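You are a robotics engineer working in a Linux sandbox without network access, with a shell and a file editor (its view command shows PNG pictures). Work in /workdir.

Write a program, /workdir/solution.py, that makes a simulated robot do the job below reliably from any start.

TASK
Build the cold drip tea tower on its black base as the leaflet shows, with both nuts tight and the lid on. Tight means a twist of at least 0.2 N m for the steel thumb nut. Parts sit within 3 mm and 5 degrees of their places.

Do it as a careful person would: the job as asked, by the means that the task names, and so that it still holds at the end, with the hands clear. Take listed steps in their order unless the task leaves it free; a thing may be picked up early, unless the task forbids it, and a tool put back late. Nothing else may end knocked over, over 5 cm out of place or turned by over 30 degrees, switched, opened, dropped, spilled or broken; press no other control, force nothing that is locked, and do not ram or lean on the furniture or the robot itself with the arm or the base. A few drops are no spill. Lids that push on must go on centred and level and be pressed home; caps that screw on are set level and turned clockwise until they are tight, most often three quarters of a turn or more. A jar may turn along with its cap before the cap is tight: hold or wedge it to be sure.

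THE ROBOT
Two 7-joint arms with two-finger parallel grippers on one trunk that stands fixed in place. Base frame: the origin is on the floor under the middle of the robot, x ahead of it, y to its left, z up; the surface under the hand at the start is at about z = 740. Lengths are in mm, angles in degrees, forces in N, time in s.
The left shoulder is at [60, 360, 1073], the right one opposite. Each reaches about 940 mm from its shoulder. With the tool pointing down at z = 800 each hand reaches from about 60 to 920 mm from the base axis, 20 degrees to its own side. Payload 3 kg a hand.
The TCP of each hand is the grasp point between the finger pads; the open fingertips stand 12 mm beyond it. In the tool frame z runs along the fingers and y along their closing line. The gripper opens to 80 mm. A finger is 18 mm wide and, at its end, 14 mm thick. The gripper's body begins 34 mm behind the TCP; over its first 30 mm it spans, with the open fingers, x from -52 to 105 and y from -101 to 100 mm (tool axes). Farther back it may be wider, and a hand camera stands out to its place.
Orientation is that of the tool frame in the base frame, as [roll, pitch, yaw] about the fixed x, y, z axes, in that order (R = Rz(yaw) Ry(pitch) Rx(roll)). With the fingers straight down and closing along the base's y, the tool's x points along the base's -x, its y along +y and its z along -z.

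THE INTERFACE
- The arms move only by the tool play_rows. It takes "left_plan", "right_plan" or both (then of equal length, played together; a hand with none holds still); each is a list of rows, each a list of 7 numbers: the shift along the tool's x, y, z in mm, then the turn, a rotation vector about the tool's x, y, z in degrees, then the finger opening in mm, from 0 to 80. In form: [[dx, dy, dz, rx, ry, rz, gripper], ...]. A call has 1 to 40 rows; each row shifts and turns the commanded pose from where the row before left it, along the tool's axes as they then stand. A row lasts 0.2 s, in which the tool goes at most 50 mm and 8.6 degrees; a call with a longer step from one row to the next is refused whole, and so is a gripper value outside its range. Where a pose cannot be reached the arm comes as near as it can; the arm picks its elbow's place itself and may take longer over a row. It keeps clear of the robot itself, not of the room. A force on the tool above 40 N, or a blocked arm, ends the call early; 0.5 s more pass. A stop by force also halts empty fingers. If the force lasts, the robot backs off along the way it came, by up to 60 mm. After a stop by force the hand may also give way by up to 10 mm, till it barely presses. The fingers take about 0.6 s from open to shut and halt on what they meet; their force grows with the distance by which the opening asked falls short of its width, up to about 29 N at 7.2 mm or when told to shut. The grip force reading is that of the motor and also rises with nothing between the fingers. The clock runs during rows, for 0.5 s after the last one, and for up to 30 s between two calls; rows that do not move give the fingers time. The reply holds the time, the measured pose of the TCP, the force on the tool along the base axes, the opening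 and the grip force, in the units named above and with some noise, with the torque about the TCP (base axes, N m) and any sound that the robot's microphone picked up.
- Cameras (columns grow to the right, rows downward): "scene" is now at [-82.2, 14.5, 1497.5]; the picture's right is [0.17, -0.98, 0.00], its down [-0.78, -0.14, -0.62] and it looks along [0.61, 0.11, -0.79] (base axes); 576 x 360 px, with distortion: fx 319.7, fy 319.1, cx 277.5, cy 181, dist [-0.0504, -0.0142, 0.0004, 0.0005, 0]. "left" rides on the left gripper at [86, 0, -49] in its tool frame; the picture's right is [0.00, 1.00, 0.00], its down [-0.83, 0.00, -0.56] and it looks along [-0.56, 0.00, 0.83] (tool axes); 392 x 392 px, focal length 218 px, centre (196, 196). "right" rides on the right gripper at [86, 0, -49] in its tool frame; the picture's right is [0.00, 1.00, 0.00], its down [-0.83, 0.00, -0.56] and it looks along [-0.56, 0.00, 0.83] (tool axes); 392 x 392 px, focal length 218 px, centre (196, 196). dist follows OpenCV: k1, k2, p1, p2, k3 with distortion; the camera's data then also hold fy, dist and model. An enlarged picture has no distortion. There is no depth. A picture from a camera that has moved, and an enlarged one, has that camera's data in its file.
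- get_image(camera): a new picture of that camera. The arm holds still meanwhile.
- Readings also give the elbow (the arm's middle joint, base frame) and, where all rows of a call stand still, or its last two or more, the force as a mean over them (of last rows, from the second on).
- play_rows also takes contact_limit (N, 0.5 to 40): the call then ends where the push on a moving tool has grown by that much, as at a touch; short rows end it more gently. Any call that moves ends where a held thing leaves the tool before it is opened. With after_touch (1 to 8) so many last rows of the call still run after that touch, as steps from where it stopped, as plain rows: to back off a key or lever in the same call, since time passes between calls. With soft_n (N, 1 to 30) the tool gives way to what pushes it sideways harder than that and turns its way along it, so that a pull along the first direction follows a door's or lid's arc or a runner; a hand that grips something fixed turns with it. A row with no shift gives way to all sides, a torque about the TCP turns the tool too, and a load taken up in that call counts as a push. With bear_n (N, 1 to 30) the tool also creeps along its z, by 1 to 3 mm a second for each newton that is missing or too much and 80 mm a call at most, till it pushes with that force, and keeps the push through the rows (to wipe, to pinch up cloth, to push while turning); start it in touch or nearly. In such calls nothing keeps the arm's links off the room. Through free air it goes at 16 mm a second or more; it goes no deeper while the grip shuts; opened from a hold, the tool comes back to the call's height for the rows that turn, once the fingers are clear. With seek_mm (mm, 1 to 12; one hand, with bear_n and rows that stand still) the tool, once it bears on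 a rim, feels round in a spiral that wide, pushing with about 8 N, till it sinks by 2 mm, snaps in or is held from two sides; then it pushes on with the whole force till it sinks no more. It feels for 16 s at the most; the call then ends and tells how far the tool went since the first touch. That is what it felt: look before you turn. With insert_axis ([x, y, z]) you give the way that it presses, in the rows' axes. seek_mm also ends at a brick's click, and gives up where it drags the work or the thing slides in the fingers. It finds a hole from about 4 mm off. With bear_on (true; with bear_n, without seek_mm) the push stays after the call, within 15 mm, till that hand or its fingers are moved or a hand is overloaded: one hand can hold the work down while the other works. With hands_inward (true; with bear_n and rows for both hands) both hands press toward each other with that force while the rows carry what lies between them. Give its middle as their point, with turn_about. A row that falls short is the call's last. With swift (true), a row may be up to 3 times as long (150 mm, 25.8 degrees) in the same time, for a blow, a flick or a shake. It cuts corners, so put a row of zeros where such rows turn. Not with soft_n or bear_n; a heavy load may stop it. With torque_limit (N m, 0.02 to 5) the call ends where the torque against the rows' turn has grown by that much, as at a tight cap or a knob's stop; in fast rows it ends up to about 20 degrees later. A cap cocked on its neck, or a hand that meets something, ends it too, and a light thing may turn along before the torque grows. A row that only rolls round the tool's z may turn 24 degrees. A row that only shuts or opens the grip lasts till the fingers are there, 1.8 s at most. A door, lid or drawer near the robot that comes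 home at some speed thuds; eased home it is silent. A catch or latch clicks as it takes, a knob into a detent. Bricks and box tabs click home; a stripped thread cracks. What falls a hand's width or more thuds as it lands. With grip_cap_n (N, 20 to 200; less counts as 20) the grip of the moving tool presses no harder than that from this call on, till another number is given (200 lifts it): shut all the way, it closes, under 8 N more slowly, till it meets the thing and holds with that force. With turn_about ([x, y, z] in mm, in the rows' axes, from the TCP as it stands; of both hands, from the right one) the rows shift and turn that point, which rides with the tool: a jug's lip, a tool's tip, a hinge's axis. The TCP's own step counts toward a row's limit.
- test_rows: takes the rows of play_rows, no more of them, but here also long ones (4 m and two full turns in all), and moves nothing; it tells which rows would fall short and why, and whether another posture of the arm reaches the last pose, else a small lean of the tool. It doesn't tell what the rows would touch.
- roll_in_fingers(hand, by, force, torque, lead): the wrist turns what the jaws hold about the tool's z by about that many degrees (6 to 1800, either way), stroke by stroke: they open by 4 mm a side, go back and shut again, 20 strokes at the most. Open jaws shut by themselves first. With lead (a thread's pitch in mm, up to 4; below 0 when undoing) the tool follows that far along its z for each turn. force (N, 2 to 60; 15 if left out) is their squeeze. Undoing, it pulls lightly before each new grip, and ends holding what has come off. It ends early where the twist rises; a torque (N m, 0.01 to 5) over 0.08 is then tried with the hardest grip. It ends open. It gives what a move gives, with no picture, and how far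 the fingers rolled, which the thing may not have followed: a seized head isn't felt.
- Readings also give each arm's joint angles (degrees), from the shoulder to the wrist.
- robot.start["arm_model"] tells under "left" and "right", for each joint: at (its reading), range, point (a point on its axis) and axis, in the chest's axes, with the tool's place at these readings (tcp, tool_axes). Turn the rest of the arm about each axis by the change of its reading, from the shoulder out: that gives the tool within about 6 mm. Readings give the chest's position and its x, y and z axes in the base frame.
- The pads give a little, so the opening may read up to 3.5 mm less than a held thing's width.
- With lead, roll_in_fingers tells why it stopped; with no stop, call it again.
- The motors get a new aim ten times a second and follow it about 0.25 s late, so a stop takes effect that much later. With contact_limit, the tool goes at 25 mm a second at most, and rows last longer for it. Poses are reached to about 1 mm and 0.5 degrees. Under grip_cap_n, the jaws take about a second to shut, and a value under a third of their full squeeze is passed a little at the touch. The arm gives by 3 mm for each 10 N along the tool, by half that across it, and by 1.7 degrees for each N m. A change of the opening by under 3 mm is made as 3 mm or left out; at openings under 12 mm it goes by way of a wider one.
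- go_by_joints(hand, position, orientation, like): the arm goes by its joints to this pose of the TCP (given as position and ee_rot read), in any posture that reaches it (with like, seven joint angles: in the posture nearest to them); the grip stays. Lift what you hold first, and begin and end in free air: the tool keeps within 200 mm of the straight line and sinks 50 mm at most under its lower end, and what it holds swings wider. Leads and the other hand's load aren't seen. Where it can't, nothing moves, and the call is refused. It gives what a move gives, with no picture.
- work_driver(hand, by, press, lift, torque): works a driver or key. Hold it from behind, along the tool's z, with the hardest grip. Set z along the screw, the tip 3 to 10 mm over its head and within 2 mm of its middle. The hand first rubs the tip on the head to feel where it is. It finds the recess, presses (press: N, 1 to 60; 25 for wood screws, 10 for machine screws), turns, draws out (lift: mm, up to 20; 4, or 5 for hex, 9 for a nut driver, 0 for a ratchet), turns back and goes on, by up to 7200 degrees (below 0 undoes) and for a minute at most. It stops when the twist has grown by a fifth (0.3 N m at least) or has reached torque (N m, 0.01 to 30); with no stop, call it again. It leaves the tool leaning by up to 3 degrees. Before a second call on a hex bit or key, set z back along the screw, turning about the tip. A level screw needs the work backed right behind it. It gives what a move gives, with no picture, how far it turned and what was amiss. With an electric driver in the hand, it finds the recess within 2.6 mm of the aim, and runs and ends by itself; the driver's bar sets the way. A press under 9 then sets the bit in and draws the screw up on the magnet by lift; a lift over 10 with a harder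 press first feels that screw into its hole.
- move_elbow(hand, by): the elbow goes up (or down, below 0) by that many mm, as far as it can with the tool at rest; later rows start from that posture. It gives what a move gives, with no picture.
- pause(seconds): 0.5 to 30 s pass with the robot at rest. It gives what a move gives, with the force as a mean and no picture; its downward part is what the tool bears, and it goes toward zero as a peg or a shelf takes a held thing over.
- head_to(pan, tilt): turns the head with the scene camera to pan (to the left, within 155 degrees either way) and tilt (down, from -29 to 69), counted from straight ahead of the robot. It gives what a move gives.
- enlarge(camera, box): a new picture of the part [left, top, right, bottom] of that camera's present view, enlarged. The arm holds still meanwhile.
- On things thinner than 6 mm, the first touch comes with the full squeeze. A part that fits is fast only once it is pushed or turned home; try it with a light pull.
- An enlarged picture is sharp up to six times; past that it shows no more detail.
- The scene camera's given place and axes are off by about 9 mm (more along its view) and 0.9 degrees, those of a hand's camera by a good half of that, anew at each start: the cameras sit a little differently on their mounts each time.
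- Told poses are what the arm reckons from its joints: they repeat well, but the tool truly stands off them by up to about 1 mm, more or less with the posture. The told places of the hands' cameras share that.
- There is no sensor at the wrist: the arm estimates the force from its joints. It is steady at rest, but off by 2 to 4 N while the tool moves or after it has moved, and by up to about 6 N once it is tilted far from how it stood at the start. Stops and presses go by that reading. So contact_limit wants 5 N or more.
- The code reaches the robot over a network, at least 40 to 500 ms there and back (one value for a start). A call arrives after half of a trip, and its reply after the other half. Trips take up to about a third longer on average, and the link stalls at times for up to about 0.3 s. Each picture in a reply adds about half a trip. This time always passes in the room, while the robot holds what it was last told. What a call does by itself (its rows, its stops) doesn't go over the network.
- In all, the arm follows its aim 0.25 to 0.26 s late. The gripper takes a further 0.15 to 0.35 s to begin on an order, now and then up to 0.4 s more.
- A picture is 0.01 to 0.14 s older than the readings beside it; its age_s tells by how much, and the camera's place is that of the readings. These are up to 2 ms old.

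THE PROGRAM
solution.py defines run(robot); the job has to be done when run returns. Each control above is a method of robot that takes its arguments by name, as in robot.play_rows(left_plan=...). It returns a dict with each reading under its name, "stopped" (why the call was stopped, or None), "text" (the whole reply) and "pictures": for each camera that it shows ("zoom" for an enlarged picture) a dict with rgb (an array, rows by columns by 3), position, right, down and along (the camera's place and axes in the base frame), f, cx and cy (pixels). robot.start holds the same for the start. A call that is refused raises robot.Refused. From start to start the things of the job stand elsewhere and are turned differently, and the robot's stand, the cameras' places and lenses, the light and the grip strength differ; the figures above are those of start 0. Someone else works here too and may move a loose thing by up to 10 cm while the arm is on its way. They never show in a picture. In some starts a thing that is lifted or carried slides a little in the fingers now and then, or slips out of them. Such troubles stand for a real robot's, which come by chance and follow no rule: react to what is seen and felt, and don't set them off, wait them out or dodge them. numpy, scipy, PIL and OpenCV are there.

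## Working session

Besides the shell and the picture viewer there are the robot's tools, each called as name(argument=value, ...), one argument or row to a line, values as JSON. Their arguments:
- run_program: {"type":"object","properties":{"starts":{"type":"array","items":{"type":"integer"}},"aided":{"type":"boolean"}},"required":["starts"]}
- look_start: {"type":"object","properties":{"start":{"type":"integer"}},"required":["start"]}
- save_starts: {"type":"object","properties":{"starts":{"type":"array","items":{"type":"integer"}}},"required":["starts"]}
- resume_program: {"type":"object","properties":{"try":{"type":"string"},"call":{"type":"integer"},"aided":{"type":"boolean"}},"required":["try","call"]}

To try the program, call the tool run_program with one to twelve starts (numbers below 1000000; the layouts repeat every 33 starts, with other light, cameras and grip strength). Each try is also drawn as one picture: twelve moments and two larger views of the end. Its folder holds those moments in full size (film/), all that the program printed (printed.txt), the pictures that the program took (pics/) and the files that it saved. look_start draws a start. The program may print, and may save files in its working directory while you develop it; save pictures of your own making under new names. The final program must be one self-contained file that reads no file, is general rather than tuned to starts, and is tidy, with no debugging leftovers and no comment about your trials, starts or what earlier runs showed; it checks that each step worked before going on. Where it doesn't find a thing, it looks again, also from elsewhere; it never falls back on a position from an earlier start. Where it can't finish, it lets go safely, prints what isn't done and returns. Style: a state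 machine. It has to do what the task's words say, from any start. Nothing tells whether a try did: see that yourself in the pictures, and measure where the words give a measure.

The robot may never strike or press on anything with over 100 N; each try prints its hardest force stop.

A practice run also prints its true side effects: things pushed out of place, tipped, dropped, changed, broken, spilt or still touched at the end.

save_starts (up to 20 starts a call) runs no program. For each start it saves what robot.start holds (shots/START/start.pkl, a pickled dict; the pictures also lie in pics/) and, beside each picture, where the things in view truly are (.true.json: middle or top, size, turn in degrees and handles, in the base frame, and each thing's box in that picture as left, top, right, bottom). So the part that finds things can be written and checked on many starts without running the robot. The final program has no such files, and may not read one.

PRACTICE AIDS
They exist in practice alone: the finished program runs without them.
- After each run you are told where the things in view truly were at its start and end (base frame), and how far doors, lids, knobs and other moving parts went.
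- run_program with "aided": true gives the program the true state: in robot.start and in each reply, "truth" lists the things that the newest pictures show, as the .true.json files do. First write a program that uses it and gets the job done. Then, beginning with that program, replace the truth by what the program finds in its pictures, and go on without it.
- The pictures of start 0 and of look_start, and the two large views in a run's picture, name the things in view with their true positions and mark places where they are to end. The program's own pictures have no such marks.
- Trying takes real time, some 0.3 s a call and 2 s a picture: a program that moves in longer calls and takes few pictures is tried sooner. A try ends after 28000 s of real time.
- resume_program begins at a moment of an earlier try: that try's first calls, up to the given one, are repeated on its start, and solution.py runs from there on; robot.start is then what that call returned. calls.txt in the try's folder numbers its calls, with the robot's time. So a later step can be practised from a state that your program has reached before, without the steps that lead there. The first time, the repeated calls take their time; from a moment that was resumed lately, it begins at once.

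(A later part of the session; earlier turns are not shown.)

```bash
cd /workdir && cat src/a_geometry.py src/d_arm.py
```

```text
"""Builds the cold drip tea tower in the order of its leaflet.

The job is a state machine (class Builder).  Parts are found by colour, measured by fitting
their outlines to the hand cameras' pictures, and moved along paths that are checked against a
model of both the arm and the things on the table.  Lengths are in mm, angles in degrees.
"""
import enum
import functools
import itertools
from collections import Counter, namedtuple

import cv2
import numpy as np
from scipy.spatial.transform import Rotation

TABLE = 740.0
UP = np.array([0.0, 0.0, 1.0])


class Trouble(Exception):
    """A step did not work as it should."""


# ---------------------------------------------------------------------------------------------
# Poses: 4 x 4 matrices
# ---------------------------------------------------------------------------------------------

def rotation(vector):
    return Rotation.from_rotvec(vector, degrees=True).as_matrix()


def rotation_vector(matrix):
    return Rotation.from_matrix(matrix).as_rotvec(degrees=True)


def pose_of(position, axes):
    pose = np.zeros(np.shape(position)[:-1] + (4, 4))
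    pose[..., :3, :3], pose[..., :3, 3], pose[..., 3, 3] = axes, position, 1
    return pose


def frame(position=(0, 0, 0), yaw=0.0, pitch=0.0, roll=0.0):
    return pose_of(position, Rotation.from_euler("xyz", [roll, pitch, yaw], degrees=True).as_matrix())


def inverse(pose):
    return pose_of(-pose[:3, :3].T @ pose[:3, 3], pose[:3, :3].T)


def apply(pose, points):
    return np.asarray(points) @ pose[:3, :3].T + pose[:3, 3]


def shifted(pose, offset):
    return pose_of(pose[..., :3, 3] + offset, pose[..., :3, :3])


def motion(six):
    """The pose made of a shift (the first three numbers) and a rotation vector."""
    return pose_of(six[:3], rotation(six[3:]))


def length(vectors):
    return np.linalg.norm(vectors, axis=-1)


def unit(vectors):
    return vectors / np.maximum(length(vectors), 1e-9)[..., None]


def bearing(vector):
    return float(np.degrees(np.arctan2(vector[1], vector[0])))


def wrapped(angle, period=360.0):
    return (angle + period / 2) % period - period / 2


def lean(pose):
    """The angle between a pose's z axis and the vertical."""
    return float(np.degrees(np.arccos(np.clip(pose[2, 2], -1, 1))))


def apart(first, second):
    """The distance and the angle between two poses."""
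    between = inverse(first) @ second
    return float(length(between[:3, 3])), float(length(rotation_vector(between[:3, :3])))


def posture(pose):
    """0 for a thing that stands, 1 for one that lies, 2 for one that is upside down."""
    return int(lean(pose) > 10) + int(lean(pose) > 170)


def turned_by(pose, yaw):
    """The pose turned about the vertical through its origin."""
    return pose_of(pose[:3, 3], rotation(yaw * UP) @ pose[:3, :3])


def span(reach, step):
    count = int(reach / step)
    return np.arange(-count, count + 1) * step


def grid(*axes):
    return np.stack(np.meshgrid(*axes, indexing="ij"), -1).reshape(-1, len(axes)).astype(float)


POINTING_DOWN = frame(pitch=180)


def tool_pose(position, yaw, tilt=0.0):
    """Fingers down, with the camera looking towards yaw; tilt leans the fingers that way."""
    return frame(position, yaw, -tilt) @ POINTING_DOWN


def way_out(tools):
    """The steepest direction in which each finger stays in its own plane."""
    return unit(UP - tools[..., 2:3, 1] * tools[..., :3, 1])


def backed(tools, way):
    return shifted(tools, np.asarray(way)[..., None] * way_out(tools))


# ---------------------------------------------------------------------------------------------
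# The arms
# ---------------------------------------------------------------------------------------------

CAMERA_MOUNT = frame((86.0, 0.0, -49.2), yaw=90.0, roll=-34.17)
CAMERA_FOCAL, CAMERA_SIZE = 218.3, 392
ELBOW_STRAIGHT = 27.0
TOUCH = 6.0                 # the force, in N, that counts as a touch
ROOM = 22.0                 # the gap that a travelling arm keeps where it can
# Spheres that cover the forearm: how far back from the wrist, how far aside, and the radius.
FOREARM = ((0, -8, 50), (0, 25, 50), (0, 60, 51), (0, 92, 50), (45, 92, 48), (90, 85, 46), (135, 70, 48),
           (175, 40, 58), (215, 15, 62), (255, 0, 62), (300, 0, 62), (345, 0, 62))

Leg = namedtuple("Leg", "stops gap")


class Chain:
    """An arm's joints: which poses it reaches, and where its links then are."""

    def __init__(self, start, side):
        model = start["arm_model"][side]
        chest = pose_of(start["chest position"], np.transpose(start["chest axes"]))
        self.points = apply(chest, model["point"])
        self.axes = unit(np.array(model["axis"]) @ chest[:3, :3].T)
        self.tool = chest @ pose_of(model["tcp"], np.transpose(model["tool_axes"]))
        self.at, self.limits = np.array(model["at"]), np.array(model["range"], float)
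        self.limits[3, 0] = ELBOW_STRAIGHT + 3
        self.shoulder, self.sense = self.points[0], np.sign(self.axes[0, 2])
        self.middle_twist = -self.sense * self.limits[6].mean()

    def forward(self, joints):
        """The tool's poses, and each joint's point and axis."""
        turn, shift = np.tile(np.eye(3), (len(joints), 1, 1)), np.zeros((len(joints), 3))
        points, axes = [], []
        for point, axis, angle in zip(self.points, self.axes, (joints - self.at).T):
            points.append(turn @ point + shift)
            axes.append(turn @ axis)
            turn = turn @ rotation(angle[:, None] * axis)
            shift = points[-1] - turn @ point
        return pose_of(shift, turn) @ self.tool, np.stack(points, 1), np.stack(axes, 1)

    def coordinates(self, poses):
        """Tool poses as bearing, radius and height from the shoulder, wrist twist and two leans."""
        offset = poses[:, :3, 3] - self.shoulder
        azimuth = np.degrees(np.arctan2(offset[:, 1], offset[:, 0]))
        turn = poses[:, :3, :3] @ POINTING_DOWN[:3, :3].T
        leans = unit(np.cross(turn[:, 2], UP)) * np.degrees(np.arccos(np.clip(turn[:, 2, 2:], -1, 1)))
        level = turn @ rotation(-leans)
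        yaw = np.degrees(np.arctan2(level[:, 1, 0], level[:, 0, 0]))
        twist = self.middle_twist + wrapped(yaw - azimuth - self.middle_twist)
        return np.column_stack([azimuth, length(offset[:, :2]), poses[:, 2, 3], twist, leans[:, :2]])

    def poses(self, coordinates):
        azimuth, radius, z, twist, lean_x, lean_y = np.transpose(coordinates)
        x = self.shoulder[0] + radius * np.cos(np.radians(azimuth))
        y = self.shoulder[1] + radius * np.sin(np.radians(azimuth))
        turn = rotation((azimuth + twist)[:, None] * UP) @ rotation(np.column_stack([lean_x, lean_y, 0 * z]))
        return pose_of(np.column_stack([x, y, z]), turn @ POINTING_DOWN[:3, :3])

    def between(self, first, last, pace):
        """Tool poses, one for each row, that lead from one pose to another and come to rest."""
        start, end = self.coordinates(np.array([first, last]))
        change = end - start
        way = length(np.array([np.radians(change[0]) * max(start[1], end[1]), change[1], change[2]]))
        turn = abs(change[0] + change[3]) + length(change[4:])
        count = int(1.5 * max(way / pace, turn / 8)) + 1
        time = np.minimum(np.arange(1, count + 2)[:, None] / count, 1)
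        return self.poses(start + time ** 2 * (3 - 2 * time) * change)

    def solve(self, poses):
        """Joint angles with the elbow up, and how far they are from their limits (below 0: beyond)."""
        coordinates, free = self.coordinates(poses), [0, 1, 3, 4, 5, 6]
        joints = np.tile([0.0, 10.0, 0.0, 110.0, 0.0, 60.0, 0.0], (len(poses), 1))
        joints[:, 0], joints[:, 6] = self.sense * coordinates[:, 0], -self.sense * coordinates[:, 3]
        for _ in range(16):
            tools, points, axes = self.forward(joints)
            turn = rotation_vector(poses[:, :3, :3] @ tools[:, :3, :3].transpose(0, 2, 1))
            error = np.hstack([poses[:, :3, 3] - tools[:, :3, 3], 200 * np.radians(turn)])
            change = np.concatenate([np.cross(axes, tools[:, None, :3, 3] - points), 200 * axes], 2)[:, free]
            normal = change @ change.transpose(0, 2, 1) + 20 * np.eye(6)
            step = np.degrees(np.linalg.solve(normal, change @ error[..., None])[..., 0])
            joints[:, free] += step / np.maximum(1, abs(step).max(1, keepdims=True) / 25)
            joints[:, 3] = np.maximum(joints[:, 3], ELBOW_STRAIGHT + 2)
        ease = np.minimum(joints - self.limits[:, 0], self.limits[:, 1] - joints).min(1)
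        return joints, np.where(length(error) < 1, ease, -length(error))

    def spheres(self, joints):
        """The tool's poses, and spheres (x, y, z, radius) that cover the arm from elbow to wrist."""
        tools, points, axes = self.forward(joints)
        elbow, wrist, inwards = points[:, 3], points[:, 4], self.sense * axes[:, 5]
        forearm = unit(axes[:, 4] * np.sign(((elbow - wrist) * axes[:, 4]).sum(1, keepdims=True)))
        balls = [(wrist + back * forearm + aside * inwards, radius) for back, aside, radius in FOREARM]
        balls += [(elbow, 85)] + [(tools[:, :3, 3] - back * tools[:, :3, 2], 48) for back in (180, 210, 245)]
        balls.append(((balls[0][0] + balls[-2][0]) / 2, 48))
        balls = [np.column_stack([centre, np.full(len(centre), radius)]) for centre, radius in balls]
        return tools, np.stack(balls, 1)

    def cloud(self, joints):
        """The arm and its hand in one posture, as an obstacle to the other arm."""
        tools, balls = self.spheres(joints[None])
        column = [[*self.shoulder - drop * UP, 100] for drop in range(0, 350, 70)]
        return np.vstack([balls[0], cloud_of([Body(PALM, tools[0])]), column])

    def gaps(self, joints, cloud, opening, load=None):
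        """For each posture, the least gap to the cloud and, but for the fingers, to the table."""
        gaps = []
        for pose, balls in zip(*self.spheres(joints)):
            local = apply(inverse(pose), cloud[:, :3])
            near = length(local - [0, 0, -50]) < 220 + cloud[:, 3]
            local, radii = local[near], cloud[near, 3]
            high = cloud[cloud[:, 2] + cloud[:, 3] > balls[:, 2].min() - 120]
            found = [lowest(pose, PALM.corners) - TABLE, PALM.distance(local) - radii,
                     finger_shape(round(opening)).distance(local) - radii,
                     length(high[:, None, :3] - balls[:, :3]) - high[:, 3:] - balls[:, 3]]
            if load:
                found += [load.shape.distance(apply(inverse(load.pose), local)) - radii,
                          lowest(pose, corners_of(load)) - TABLE]
            gaps.append(min(values.min(initial=60) for values in found))
        return np.array(gaps)


class Arm:
    """One arm with its gripper and its camera."""

    def __init__(self, robot, side):
        self.robot, self.side = robot, side
        self.chain, self.camera = Chain(robot.start, side), Camera()
        self.outwards = np.sign(self.chain.shoulder[1])
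        self.home = tool_pose((330, 520 * self.outwards, 1150), 0)
        self.stowed = self.chain.cloud(self.chain.solve(self.home[None])[0][0])
        self.opening = 80.0         # the commanded opening
        self.load = None            # the held body, in the tool's frame
        self.read(robot.start)
        self.aim = self.pose        # the commanded pose, from which rows are counted

    def read(self, reply):
        self.reply, self.stopped = reply, reply.get("stopped")
        self.pose = frame(reply[self.side + "_position"], *reply[self.side + "_ee_rot"][::-1])
        self.width = reply[self.side + "_gripper_width"]
        self.joints = np.array(reply[self.side + "_joint angles"])

    def check_load(self):
        if self.load and (self.width < self.opening + 3 or "left the tool" in (self.stopped or "")):
            self.load = None
            raise Trouble("the part has left the fingers")

    @property
    def held(self):
        """The held body where it now is."""
        return Body(self.load.shape, self.pose @ self.load.pose)

    def corners(self):
        """Of the hand and its load, in the tool's frame."""
        loads = [corners_of(self.load)] if self.load else []
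        return np.vstack([PALM.corners, finger_shape(round(self.width)).corners, *loads])

    # ----- short moves, by rows

    def play(self, poses, **options):
        """Plays a row for each pose, and tells whether all of them ran."""
        for first in range(0, len(poses), 40):
            rows, aim = [], self.aim
            for pose in poses[first:first + 40]:
                step, aim = inverse(aim) @ pose, pose
                rows.append(np.r_[step[:3, 3], rotation_vector(step[:3, :3]), self.opening].tolist())
            self.read(self.robot.play_rows(**{self.side + "_plan": rows}, **options))
            distance, angle = apart(aim, self.pose)
            self.aim = self.pose if self.stopped or distance > 3 or angle > 1 else aim
            self.check_load()
            if self.stopped or distance > 15 or angle > 5:
                return False
        return True

    def glide(self, goal, pace, **options):
        return self.play(self.chain.between(self.aim, goal, pace), **options)

    def go(self, goal, pace=40.0):
        if not self.glide(goal, pace):
            raise Trouble(f"the {self.side} arm was stopped ({self.stopped or 'out of reach'})")

    def rise(self, way, pace=25.0):
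        self.go(shifted(self.aim, way * UP), pace)

    def steer(self, goal, point=(0, 0, 0), tolerance=0.4, tries=4):
        """Corrects the pose in small steps till a point that rides on the tool is where it belongs."""
        for attempt in range(tries):
            error = apply(goal, point) - apply(self.pose, point)
            turn = rotation_vector(goal[:3, :3] @ self.pose[:3, :3].T)
            if length(error * [1, 1, 0.3]) < tolerance and length(turn) < 1.1 * tolerance:
                break
            gain = 0.9 if attempt == 0 and length(error) > 1.5 else 0.6
            axes = rotation(gain * turn * (length(turn) > 0.5 * tolerance)) @ self.aim[:3, :3]
            nearer = pose_of(apply(self.aim, point) + gain * error - axes @ point, axes)
            if not self.glide(nearer, 4.0, contact_limit=TOUCH):
                break

    def lower(self, stretches, limit=TOUCH, up=UP):
        """Goes down by stretches of (way, way in a row), and tells whether it touched something."""
        steps = [way / np.ceil(way / pace) for way, pace in stretches if way > 0
                 for _ in range(int(np.ceil(way / pace)))]
        return not self.play([shifted(self.aim, -way * up) for way in np.cumsum(steps)], contact_limit=limit)

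    def feel_in(self):
        """Feels around under a light push till the load sinks on."""
        self.play([self.aim] * 2, bear_n=TOUCH, seek_mm=2.0)
        self.aim = self.pose

    # ----- long moves, by the joints

    def leg(self, start, end, cloud, floor=0.0, first=None):
        """The stops between two sets of coordinates, and the least gap on the way through them."""
        change = abs(end - start)
        count = int(max(change[0] / 50, change[1:3].max() / 260, length(change[4:]) / 55)) + 2
        poses = self.chain.poses(np.linspace(start, end, count))
        joints, ease = self.chain.solve(poses)
        if first is not None:
            joints[0], ease[0] = first, 0
        if ease.min() < 0:
            return Leg([], -np.inf)
        path = np.vstack([np.linspace(a, b, int(max(abs(b - a) / [2, 2, 2, 2, 5, 5, 8])) + 2)
                          for a, b in zip(joints, joints[1:])])
        if lowest(self.chain.forward(path)[0], self.corners()).min() < floor:
            return Leg([], -np.inf)
        gaps = self.chain.gaps(path, cloud, self.width, self.load)
        # A leg out of a tight place is as good as it can be if it gets no tighter.
        gap = ROOM if not floor and gaps.min() > gaps[0] - 1 else gaps.min()
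        return Leg(list(zip(poses, joints)), min(gap, ROOM))

    def exits(self, place, height, cloud, first=None):
        """The two best legs from a place up to a height, each with the coordinates of its end."""
        ends = [(place[0], np.clip(place[1], 330, radius), height, place[3], *share * place[4:].round(1))
                for share, radius in itertools.product((1, 0), (900, 740, 620))]
        legs = [(self.leg(place, end, cloud, first=first), end) for end in np.array([*dict.fromkeys(ends)])]
        return sorted((entry for entry in legs if entry[0].gap > 3), key=lambda entry: -entry[0].gap)[:2]

    def route(self, goal, cloud, floor):
        """The stops of the lowest way to the goal that is in reach and has room all along."""
        start, end = self.chain.coordinates(np.array([self.pose, goal]))
        best = Leg([], 3.0)
        for height in max(start[2], end[2]) + np.array([0, 40, 80, 130, 190, 260, 340]):
            exits = self.exits(start, height, cloud, self.joints), self.exits(end, height, cloud)
            for (up, over_start), (down, over_end) in itertools.product(*exits):
                over = self.leg(over_start, over_end, cloud, floor)
                gap = min(up.gap, over.gap, down.gap)
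                if gap > best.gap:
                    best = Leg(up.stops[1:] + over.stops[1:] + down.stops[-2::-1], gap)
                if best.gap >= ROOM:
                    return best.stops
        if not best.stops:
            raise Trouble(f"the {self.side} arm has no free way")
        return best.stops

    def travel(self, goal, cloud, floor):
        """Goes to the goal; on the level part of the way, hand and load stay over the floor."""
        for pose, joints in self.route(goal, cloud, floor):
            if max(apart(self.aim, pose)) > 1.5:
                self.swing(pose, joints)

    def swing(self, pose, joints, splits=3):
        """Goes to the pose by the joints; a way that the robot refuses is asked for in halves."""
        angles = Rotation.from_matrix(pose[:3, :3]).as_euler("xyz", degrees=True)
        try:
            self.read(self.robot.go_by_joints(hand=self.side, position=pose[:3, 3].tolist(),
                                              orientation=angles.tolist(), like=joints.tolist()))
        except self.robot.Refused:
            if not splits:
                raise
            halfway = (self.joints + joints) / 2
            self.swing(self.chain.forward(halfway[None])[0][0], halfway, splits - 1)
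            self.swing(pose, joints, splits - 1)
            return
        arrived = not self.stopped and apart(self.pose, pose)[0] < 5
        self.aim = pose if arrived else self.pose
        self.check_load()
        if not arrived:
            raise Trouble(f"the {self.side} arm was stopped on its way ({self.stopped})")

    # ----- the fingers and the camera

    def set_fingers(self, opening):
        self.opening = float(np.clip(opening, 0, 80))
        self.play([self.aim])

    def take(self, load, width):
        """Shuts the fingers on a body of that width, and tells whether they hold it."""
        self.set_fingers(width + 0.5)
        self.set_fingers(width - 12)
        if -5 < self.width - width < 3:
            self.load = load
        return self.load is not None

    def let_go(self, opening):
        self.load = None
        self.set_fingers(min(opening, self.width + 3.5))
        self.set_fingers(opening)

    def screw(self, torque, pitch):
        """Turns on what the fingers hold, and tells whether it has got that tight."""
        self.load = None
        self.read(self.robot.roll_in_fingers(hand=self.side, by=1800, force=15, torque=torque, lead=pitch))
        self.aim, self.opening = self.pose, self.width
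        return "torque asked for" in (self.stopped or "")

    def frame_around(self, points):
        """The part of the camera's picture that just holds the points; None for all of it."""
        local = apply(inverse(self.pose @ CAMERA_MOUNT @ self.camera.mount), points)
        pixels = CAMERA_SIZE / 2 + CAMERA_FOCAL * local[:, :2] / np.maximum(local[:, 2:], 1)
        pixels = np.clip(pixels, 0, CAMERA_SIZE)
        side = int(np.clip(1.1 * np.ptp(pixels, axis=0).max() + 8, 66, CAMERA_SIZE))
        left, top = np.clip((pixels.min(0) + pixels.max(0) - side) / 2, 0, CAMERA_SIZE - side).astype(int)
        return (left, top, left + side, top + side) if side < 0.9 * CAMERA_SIZE else None

    def look(self, box=None):
        """A picture from the hand's camera, or of a part of its view."""
        if box is None:
            picture = self.robot.get_image(camera=self.side)["pictures"][self.side]
        else:
            picture = self.robot.enlarge(camera=self.side, box=[*map(int, box)])["pictures"]["zoom"]
        view, expected = View(picture, self.camera), self.pose @ CAMERA_MOUNT
        self.camera.offsets.append(np.r_[view.told[:3, 3] - expected[:3, 3],
                                         rotation_vector(view.told[:3, :3] @ expected[:3, :3].T)])
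        view.place()
        view.tool = view.nominal @ inverse(CAMERA_MOUNT)
        hand = (HOUSING, finger_shape(round(self.width)))
        view.riders = [Body(shape, inverse(CAMERA_MOUNT)) for shape in hand]
        return view

    def look_at(self, *bodies):
        return self.look(self.frame_around(corners_of(*bodies)))
```

```bash
cd /workdir && cat src/c_vision.py
```

```text
# ---------------------------------------------------------------------------------------------
# Pictures
# ---------------------------------------------------------------------------------------------

# A colour is a stretch in (log red/green, log blue/green) counted from the table's own colour,
# with a tolerance, and a range of log brightness counted from the table's.
COLOURS = {
    "table": ((0.0, 0.0), (0.01, -0.01), 0.035, (-0.9, 0.4)),
    "amber": ((0.56, -0.45), (0.80, -1.30), 0.12, (-1.6, 0.4)),
    "green": ((-0.28, -0.33), (-0.45, -0.50), 0.12, (-1.4, 0.3)),
    "blue": ((-0.12, 0.25), (-0.34, 0.42), 0.09, (-1.2, 0.4)),
    "walnut": ((0.20, 0.01), (0.50, -0.28), 0.08, (-1.3, 0.1)),
    "pale": ((0.14, -0.17), (0.23, -0.38), 0.055, (-0.35, 0.8)),
    "brass": ((0.08, -0.15), (0.35, -1.10), 0.11, (-1.3, 1.0)),
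    "steel": ((0.075, 0.04), (0.0, 0.18), 0.035, (-0.5, 1.2)),
    "paper": ((0.075, 0.03), (0.11, 0.02), 0.04, (-0.5, 0.8)),
    "black": ((0.05, 0.10), (0.12, 0.03), 0.06, (-2.5, -0.45)),
}
TABLE_TINT = (0.01, -0.19)

Marks = namedtuple("Marks", "points planes noise worth")


def sample(image, pixels):
    """The image at pixel coordinates (whose whole numbers are pixel corners); 0 outside it."""
    flat = (pixels.reshape(-1, 2) - 0.5).astype(np.float32)
    padded = np.zeros((len(flat) // 256 + 1, 256, 2), np.float32)
    padded.reshape(-1, 2)[:len(flat)] = flat
    values = cv2.remap(image, padded, None, cv2.INTER_LINEAR, borderMode=cv2.BORDER_CONSTANT)
    return values.reshape(-1, *image.shape[2:])[:len(flat)].reshape(*pixels.shape[:-1], *image.shape[2:])


class Camera:
    """A camera's calibration: how its true pose and colours differ from the told ones."""

    def __init__(self):
        self.mount = np.eye(4)      # the true pose in the frame of the told one
        self.offsets = []           # of the told pose from the one that the tool's readings give
        self.tints = [TABLE_TINT]

    def nominal_pose(self, told):
        if not self.offsets:
            return told
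        offset = np.median(self.offsets, axis=0)
        return pose_of(told[:3, 3] - offset[:3], rotation(-offset[3:]) @ told[:3, :3])


class View:
    """One picture, with its geometry, its colours and its edges."""

    def __init__(self, picture, camera):
        self.rgb, self.camera = picture["rgb"], camera
        axes = np.array([picture["right"], picture["down"], picture["along"]], float).T
        self.told = pose_of(picture["position"], Rotation.from_matrix(axes).as_matrix())
        self.focal = np.array([picture["f"], picture.get("fy", picture["f"])])
        self.centre = np.array([picture["cx"], picture["cy"]])
        self.radial = picture.get("dist", (0, 0))[:2]
        self.size = np.array(self.rgb.shape[1::-1])
        self.riders = []            # bodies that ride with the camera, in its nominal frame
        self.cache = {}
        self.place()

    def place(self):
        self.nominal = self.camera.nominal_pose(self.told)
        self.pose = self.nominal @ self.camera.mount
        self.eye = self.pose[:3, 3]

    def blockers(self, bodies):
        return [Body(body.shape, self.nominal @ body.pose) for body in self.riders] + list(bodies)

    def project(self, points):
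        local = (points - self.eye) @ self.pose[:3, :3]
        flat = local[..., :2] / np.maximum(local[..., 2:], 1.0)
        if any(self.radial):
            square = np.minimum((flat ** 2).sum(-1, keepdims=True), 2.0)
            flat = flat * (1 + self.radial[0] * square + self.radial[1] * square ** 2)
        return np.clip(self.centre + self.focal * flat, -2e4, 2e4)

    def contains(self, pixels, border=0.0):
        return ((pixels > border) & (pixels < self.size - border)).all(-1)

    def grain(self, points):
        """The width of a pixel at these points."""
        return (points - self.eye) @ self.pose[:3, 2] / self.focal[0]

    def tones(self):
        """Tint and brightness of each pixel, counted from those of the table."""
        logs = np.log(cv2.GaussianBlur(self.rgb.astype(np.float32), (0, 0), 0.8) + 4)
        tones = np.dstack([logs[..., 0] - logs[..., 1], logs[..., 2] - logs[..., 1], logs.mean(2)])
        pixels = tones[::3, ::3].reshape(-1, 3)
        pixels = pixels[pixels[:, 2] > 4.2]
        known = self.camera.tints[1:]
        tint = np.median(known or self.camera.tints, axis=0)
        if len(known) < 3:
            near = pixels[length(pixels[:, :2] - tint) < 0.11]
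            greenest = near[near[:, 0] <= np.percentile(near[:, 0], 30)] if len(near) > 50 else near
            tint = np.median(greenest[:, :2], axis=0) if len(greenest) else tint
        for _ in range(4):
            table = pixels[length(pixels[:, :2] - tint) < 0.03]
            if len(table) < 0.08 * self.size.prod() / 9:
                return tones - np.float32([*np.median(known or self.camera.tints, axis=0), 4.8])
            tint = table[:, :2].mean(0)
        self.camera.tints.append(tint)
        return tones - np.float32([*tint, np.median(table[:, 2])])

    def colour(self, name):
        """For each pixel, from 0 to 1, how well it has that colour."""
        if name not in self.cache:
            light = self.tones[..., 2]
            if name == "hole":
                self.cache[name] = np.clip((cv2.dilate(light, np.ones((9, 9))) - light - 0.3) / 0.6, 0, 1)
            elif name == "edge":
                self.cache[name] = np.clip(length(np.dstack(self.slopes(0.9))) / 8 - 0.5, 0, 1)
            else:
                start, end, tolerance, (darkest, brightest) = COLOURS[name]
                tint, along = self.tones[..., :2] - start, np.subtract(end, start)
                share = np.clip(tint @ along / (along @ along), 0, 1)
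                miss = length(tint - share[..., None] * along) / tolerance
                miss += np.maximum(0, np.maximum(darkest - light, light - brightest)) / 0.15
                self.cache[name] = np.exp(-miss ** 3 / 2).astype(np.float32)
        return self.cache[name]

    def slopes(self, blur):
        """The three channels' gradients along the picture's x and y."""
        smooth = cv2.GaussianBlur(self.rgb.astype(np.float32), (0, 0), blur)
        return [cv2.Sobel(smooth, cv2.CV_32F, dx, 1 - dx, scale=blur / 8) for dx in (1, 0)]

    def directions(self, blur):
        """For each pixel, the edge's direction as a doubled angle, weighted from 0 to 1."""
        gx, gy = self.slopes(max(0.7, blur / 2))
        xx, yy, xy = (gx * gx).sum(2), (gy * gy).sum(2), (gx * gy).sum(2)
        doubled = np.dstack([xx - yy, 2 * xy]) / (xx + yy + 9.0)[..., None]
        return cv2.GaussianBlur(doubled, (0, 0), max(0.5, blur / 2))

    def outline(self, body, others):
        """The body's edge points that this picture should show, with their normals in it."""
        points, tangents = outline_of(body, self.eye, self.blockers(others))
        pixels = self.project(points)
        seen = self.contains(pixels, 3)
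        along = unit(self.project(points[seen] + 0.01 * tangents[seen]) - pixels[seen])
        return points[seen], np.stack([-along[:, 1], along[:, 0]], 1)

    def share(self, body, others):
        """How much of the body's outline this picture should show, from 0 to 1."""
        if not self.contains(self.project(body.pose[:3, 3]), -100):
            return 0.0
        return len(self.outline(body, others)[0]) / len(outline_of(body, self.eye, [])[0])

    def marks(self, body, others, reach):
        """The picture's edges within reach of the body's outline, and how many were looked for.

        Each mark is a point of the body and the plane through the eye, in the camera's axes,
        in which the picture shows it.  Marks are worth more where few edges run their way.
        """
        points, normals = self.outline(body, others)
        if len(points) < 5:
            return Marks(np.zeros((0, 3)), np.zeros((0, 3)), np.zeros(0), np.zeros(0)), 0
        if "slopes" not in self.cache:
            self.cache["slopes"] = self.slopes(0.9)
        grain, pixels = self.grain(points), self.project(points)
        width = np.maximum(reach / grain, 1.5)[:, None]
        steps = np.linspace(-1.3, 1.3, 2 * int(min(width.max() * 2, 40)) + 5)
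        probes = pixels[:, None] + (width * steps)[..., None] * normals[:, None]
        gx, gy = (sample(image, probes) for image in self.cache["slopes"])
        nx, ny = normals[:, None, :1], normals[:, None, 1:]
        across, along = length(gx * nx + gy * ny), length(gy * nx - gx * ny)
        peak = (across[:, 1:-1] >= across[:, 2:]) & (across[:, 1:-1] > across[:, :-2])
        peak &= (across > 1.5 * along + 1.2)[:, 1:-1]
        merit = peak * np.sqrt(across[:, 1:-1]) * np.exp(-0.5 * steps[1:-1] ** 2)
        rows, best = np.arange(len(points)), merit.argmax(1) + 1
        a, b, c = (across[rows, best + shift] for shift in (-1, 0, 1))
        fine = np.clip(0.5 * (a - c) / np.minimum(a - 2 * b + c, -1e-6), -1, 1)
        found = pixels + normals * width * (steps[best] + fine * (steps[1] - steps[0]))[:, None]
        rays = (found - self.centre) / self.focal
        planes = unit(np.column_stack([normals, -(normals * rays).sum(1)]))
        good = (merit.max(1) > 0) & self.contains(found, 2)
        noise = np.hypot(0.3 * grain, 0.08) * np.sqrt(1 + 16 / np.maximum(b, 1) ** 2)
        worth = (normals @ np.linalg.inv(normals.T @ normals / len(points) + 0.05 * np.eye(2)) * normals).sum(1)
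        own = apply(inverse(body.pose), points)
        return Marks(own[good], planes[good], noise[good], 0.55 * worth[good]), len(points)

    def free_mask(self, others):
        """1 where none of the other bodies covers the picture."""
        mask = np.ones(self.rgb.shape[:2], np.float32)
        for body in self.blockers(others):
            for hull in body.shape.hulls:
                corners = apply(body.pose, hull)
                corners = corners[self.grain(corners) > 0.02]
                if len(corners) > 2:
                    cv2.fillConvexPoly(mask, cv2.convexHull(self.project(corners).astype(np.int32)), 0.0)
        return cv2.erode(mask, np.ones((7, 7)))


# ---------------------------------------------------------------------------------------------
# Measuring a thing by its outline
# ---------------------------------------------------------------------------------------------

Fit = namedtuple("Fit", "pose quality")
Sighting = namedtuple("Sighting", "view marks weight")


def misses(marks, view, pose):
    """How far each mark's point lies off its plane, and how that changes as the body moves."""
    planes = marks.planes @ view.pose[:3, :3].T
    miss = ((apply(pose, marks.points) - view.eye) * planes).sum(1)
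    local = planes @ pose[:3, :3]
    return miss, np.hstack([local, np.radians(np.cross(marks.points, local))])


def trust(marks, miss, reach):
    """The marks' weights: stray ones count little, and neighbours share their errors."""
    scale = np.maximum(reach / 3, 1.5 * marks.noise)
    return 1 / (marks.noise ** 2 * (1 + (miss / scale) ** 2) ** 2 * 4)


def refine(views, body, others, slack, reaches=(2.0, 1.2, 0.7), prior=None):
    """Fits a body's pose to the pictures.

    slack is a 6 x 6 matrix whose columns are the motions, in the body's own axes, by which it
    is likely to be off the prior pose.  The quality is the share of its outline that was seen.
    """
    prior = body.pose if prior is None else prior
    pose = body.pose
    for reach in reaches:
        found = [view.marks(Body(body.shape, pose), others, reach) for view in views]
        for _ in range(4):
            away = inverse(prior) @ pose
            state = np.linalg.pinv(slack) @ np.r_[away[:3, 3], rotation_vector(away[:3, :3])]
            normal, pull = np.eye(6), -state
            for view, (marks, _) in zip(views, found):
                miss, change = misses(marks, view, pose)
                change, weight = change @ slack, trust(marks, miss, reach)
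                normal += change.T @ (change * weight[:, None])
                pull -= change.T @ (miss * weight)
            pose = pose @ motion(slack @ np.linalg.solve(normal, pull))
    hits = sum(marks.worth[abs(misses(marks, view, pose)[0]) < 0.25 + 2 * marks.noise].sum()
               for view, (marks, _) in zip(views, found))
    return Fit(pose, hits / max(30, sum(count for _, count in found)))


def search(views, shape, poses, offsets, others, step):
    """The best match of the outline among all these poses moved by all these offsets."""
    fields = []
    for view in views:
        grain = view.grain(poses[0][:3, 3])
        fields.append(view.directions(min(12.0, 0.7 * step / max(grain, 0.01))))
    best = Fit(poses[0], -1.0)
    for pose in poses:
        total, count = np.zeros(len(offsets)), 0
        for view, field in zip(views, fields):
            points, normals = view.outline(Body(shape, pose), others)
            stride = len(points) // 160 + 1
            points, (nx, ny) = points[::stride], normals[::stride].T
            if len(points):
                seen = sample(field, view.project(points + offsets[:, None]))
                total += seen[..., 0] @ (nx * nx - ny * ny) + seen[..., 1] @ (2 * nx * ny)
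                count += len(points)
        if total.max() / max(count, 20) > best.quality:
            best = Fit(shifted(pose, offsets[total.argmax()]), total.max() / max(count, 20))
    return best


def resting_slack(shape, pose, side=5.0, height=0.4, turn=3.0, tilt=0.03):
    """The slack of a thing that rests on something level."""
    to_own = np.kron(np.eye(2), pose[:3, :3].T)
    turns = shape.symmetry is not None or posture(pose) == 1
    return to_own @ np.diag([side, side, height, tilt, tilt, turn if turns else 0.0])


def measure(views, body, others, reach=6.0, turn=6.0):
    """Looks for a resting body within reach of where it is thought to be, and measures it."""
    shape, pose = body
    if posture(pose) == 1 or shape.symmetry in (180, 360):
        yaws = span(turn, 1.5)
    else:
        yaws = span((shape.symmetry or 0) / 2, 5.0)
    step = max(1.0, reach / 9)
    offsets = grid(span(reach, step), span(reach, step), [0])
    rough = search(views, shape, [turned_by(pose, yaw) for yaw in yaws], offsets, others, step).pose
    return refine(views, Body(shape, rough), others, resting_slack(shape, rough),
                  (1.6 * step, 1.1 * step, 0.7))


def shown(views, body, others):
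    """Whether one of the pictures should show most of the body."""
    return any(view.share(body, others) > 0.6 for view in views)


def clearest(views, body, others, count):
    """The pictures that show most of the body, and show it largest."""
    merits = [view.share(body, others) ** 2 / max(view.grain(body.pose[:3, 3]), 0.2) for view in views]
    return [views[index] for index in np.argsort(merits)[::-1][:count] if merits[index] > 0]


def measure_fallen(views, shape, point, others, reach=27.0):
    """For each way in which the shape can rest, its best fit near the point."""
    views, fits = clearest(views, Body(shape, frame(point)), others, 4), []
    offsets = grid(span(reach, 3.0), span(reach, 3.0), [0])
    for angle in shape.leans if views else ():
        lies = 0 < angle < 180
        yaws = np.arange(0, 180, 7.5) if lies or shape.symmetry == 180 else [0.0]
        for flip in (0, 180) if lies else (0,):
            poses = [frame(point, flip + yaw) @ shape.resting(angle) for yaw in yaws]
            rough = search(views, shape, poses, offsets, others, 3.0).pose
            fits.append(measure(views, Body(shape, rough), others, 4.0))
    return [fit for fit in fits if shown(views, Body(shape, fit.pose), others)
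            and overlap(Body(shape, fit.pose), others) < 3]


def measure_held(view, load):
    """Measures the pose, in the tool's frame, of a body in the fingers; it may have slid."""
    shape, held = load
    turn, offset = held[:3, :3].T, held[:3, 3]
    to_own = np.block([[turn, turn @ np.radians(np.cross(np.eye(3), offset)).T], [0 * turn, turn]])

    def fitted(pose, slide):
        slack = to_own @ np.diag([slide, 0.5, slide, 0.4, slide, 0.6])
        return refine([view], Body(shape, pose), [], slack, (1.8, 1.1, 0.7))

    best = fitted(view.tool @ held, 0.6)
    for aside, swing, step in ((5, 12, 1.0), (16, 64, 1.5)):
        offsets = grid(span(aside, step), [0], np.arange(-aside, 14 + aside, step)) @ view.tool[:3, :3].T
        poses = [view.tool @ frame(pitch=pitch) @ held for pitch in span(swing, 3 * step)]
        fit = fitted(search([view], shape, poses, offsets, [], step).pose, 3.0)
        best = fit if fit.quality > best.quality + 0.06 else best
        if best.quality > 0.6:
            break
    return Fit(inverse(view.tool) @ best.pose, best.quality)


def colour_match(views, body, others=()):
    """How well the body's own colours show where it is thought to be, from 0 to 1."""
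    total, weights = 0.0, 1e-6
    for view in views:
        mask = view.free_mask(others)
        for colour, points, weight in body.shape.patches:
            if colour != "hole" and (weight > 0) != (colour == "table"):
                pixels = view.project(apply(body.pose, points))
                free = sample(mask, pixels)
                total += weight * (sample(view.colour(colour), pixels) * free).mean()
                weights += max(weight, 0) * free.mean()
    return total / weights


def sight_base(view, guess, reach):
    """Fits the bare base to one picture of a camera whose mount is not yet known."""
    poses = [guess @ frame(yaw=yaw) for yaw in span(6, 2.0)]
    pose = search([view], ROUGH_BASE, poses, grid(span(reach, 2.5), span(reach, 2.5), span(10, 5.0)), [], 2.5).pose
    slack = np.diag([8.0, 8.0, 8.0, 1.0, 1.0, 3.0])
    pose = refine([view], Body(ROUGH_BASE, pose), [], slack, (6.0, 4.0, 2.5)).pose
    fit = refine([view], Body(SHAPES["base"], pose), [], slack, (2.0, 1.2, 0.8))
    marks = view.marks(Body(SHAPES["base"], fit.pose), [], 0.8)[0]
    return fit, Sighting(view, marks, trust(marks, misses(marks, view, fit.pose)[0], 0.8))


def calibrate(camera, sightings, base):
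    """Finds the camera's mount from its sightings of the base.

    Returns the base's pose, and the median miss in the sighting that agrees least.
    """
    spread = np.array([8.0, 8.0, 8.0, 0.8, 0.8, 0.8, 50.0, 50.0, 10.0])
    for _ in range(6):
        state = np.r_[camera.mount[:3, 3], rotation_vector(camera.mount[:3, :3]), 0, 0, 0]
        normal, pull, worst = np.diag(spread ** -2), -state / spread ** 2, 0.0
        for view, marks, weight in sightings:
            view.place()
            miss, change = misses(marks, view, base)
            local = apply(inverse(view.pose) @ base, marks.points)
            own = -np.hstack([marks.planes, np.radians(np.cross(local, marks.planes))])
            # The arm's own error differs a little from view to view; it is solved for and dropped.
            columns = np.hstack([own, change[:, [0, 1, 5]], own * [0.25, 0.25, 0.25, 0.04, 0.04, 0.04]])
            block, side = columns.T @ (columns * weight[:, None]), -columns.T @ (miss * weight)
            gain = block[:9, 9:] @ np.linalg.inv(block[9:, 9:] + np.eye(6))
            normal += block[:9, :9] - gain @ block[9:, :9]
            pull += side[:9] - gain @ side[9:]
            worst = max(worst, float(np.median(abs(miss))))
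        step = np.linalg.solve(normal, pull)
        camera.mount = camera.mount @ motion(step[:6])
        base = base @ frame((step[6], step[7], 0), step[8])
    return base, worst


# ---------------------------------------------------------------------------------------------
# Finding things by their colours
# ---------------------------------------------------------------------------------------------

class Chart:
    """The colours that some pictures show at each height over a stretch of the table."""

    def __init__(self, views, others, low=(170, -560), high=(1080, 640), cell=2.0):
        self.views, self.cell, self.low = views, cell, np.array(low, float)
        xs, ys = np.arange(low[0], high[0], cell), np.arange(low[1], high[1], cell)
        self.cells = grid(xs, ys).reshape(len(xs), len(ys), 2)
        self.masks = [view.free_mask(others) for view in views]
        self.layers = {}

    def layer(self, colour, height):
        if (colour, height) not in self.layers:
            points = np.dstack([self.cells, np.full(self.cells.shape[:2], TABLE + height)])
            total = 0.0
            for view, mask in zip(self.views, self.masks):
                total += sample(np.dstack([view.colour(colour) * mask, mask]), view.project(points))
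            self.layers[colour, height] = total[..., 0] / np.maximum(total[..., 1], 0.5)
        return self.layers[colour, height]

    def scores(self, patches):
        score = 0.0
        for colour, points, weight in patches:
            half = int(abs(points[:, :2]).max() / self.cell) + 1
            kernel = np.zeros((2 * half + 1, 2 * half + 1), np.float32)
            np.add.at(kernel, tuple(np.rint(points[:, :2] / self.cell).astype(int).T + half), 1 / len(points))
            layer = self.layer(colour, int(round(points[:, 2].mean() / 2)) * 2)
            score += weight * cv2.filter2D(layer, -1, kernel, borderType=cv2.BORDER_CONSTANT)
        return score / sum(weight for _, _, weight in patches if weight > 0)

    def peaks(self, score, count, allowed, least):
        """The indices of the best few cells that lie apart from each other."""
        score = np.where(allowed(self.cells), score, -1) if allowed else score.copy()
        for _ in range(count):
            index = np.unravel_index(score.argmax(), score.shape)
            if score[index] > least:
                yield index
            score[length(self.cells - self.cells[index]) < 30] = -1

    def candidates(self, shape, count, allowed=None):
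        """The places where the colours of the standing shape match best, as fits."""
        yaws = np.arange(0, shape.symmetry, 6.0) if (shape.symmetry or 0) > 30 else [0.0]
        scores = np.dstack([self.scores([(colour, apply(frame(yaw=yaw), points), weight)
                                         for colour, points, weight in shape.patches]) for yaw in yaws])
        return [Fit(frame([*self.cells[index], TABLE], yaws[scores[index].argmax()]), scores[index].max())
                for index in self.peaks(scores.max(2), count, allowed, 0.15)]

    def blobs(self, shape, count, allowed=None):
        """The points of the table where the shape's colour shows, with bare table around it."""
        height = min(shape.middle[2], abs(shape.corners[:, 0]).max()) * 0.7
        inside = self.scores([(shape.colour, disc(0.7 * shape.radius, height), 1.0)])
        around = self.scores([("table", disc(shape.radius + 25, height, shape.radius + 10), 1.0)])
        return [np.array([*self.cells[index], TABLE])
                for index in self.peaks(inside * (0.1 + around), count, allowed, 0.03)]
```

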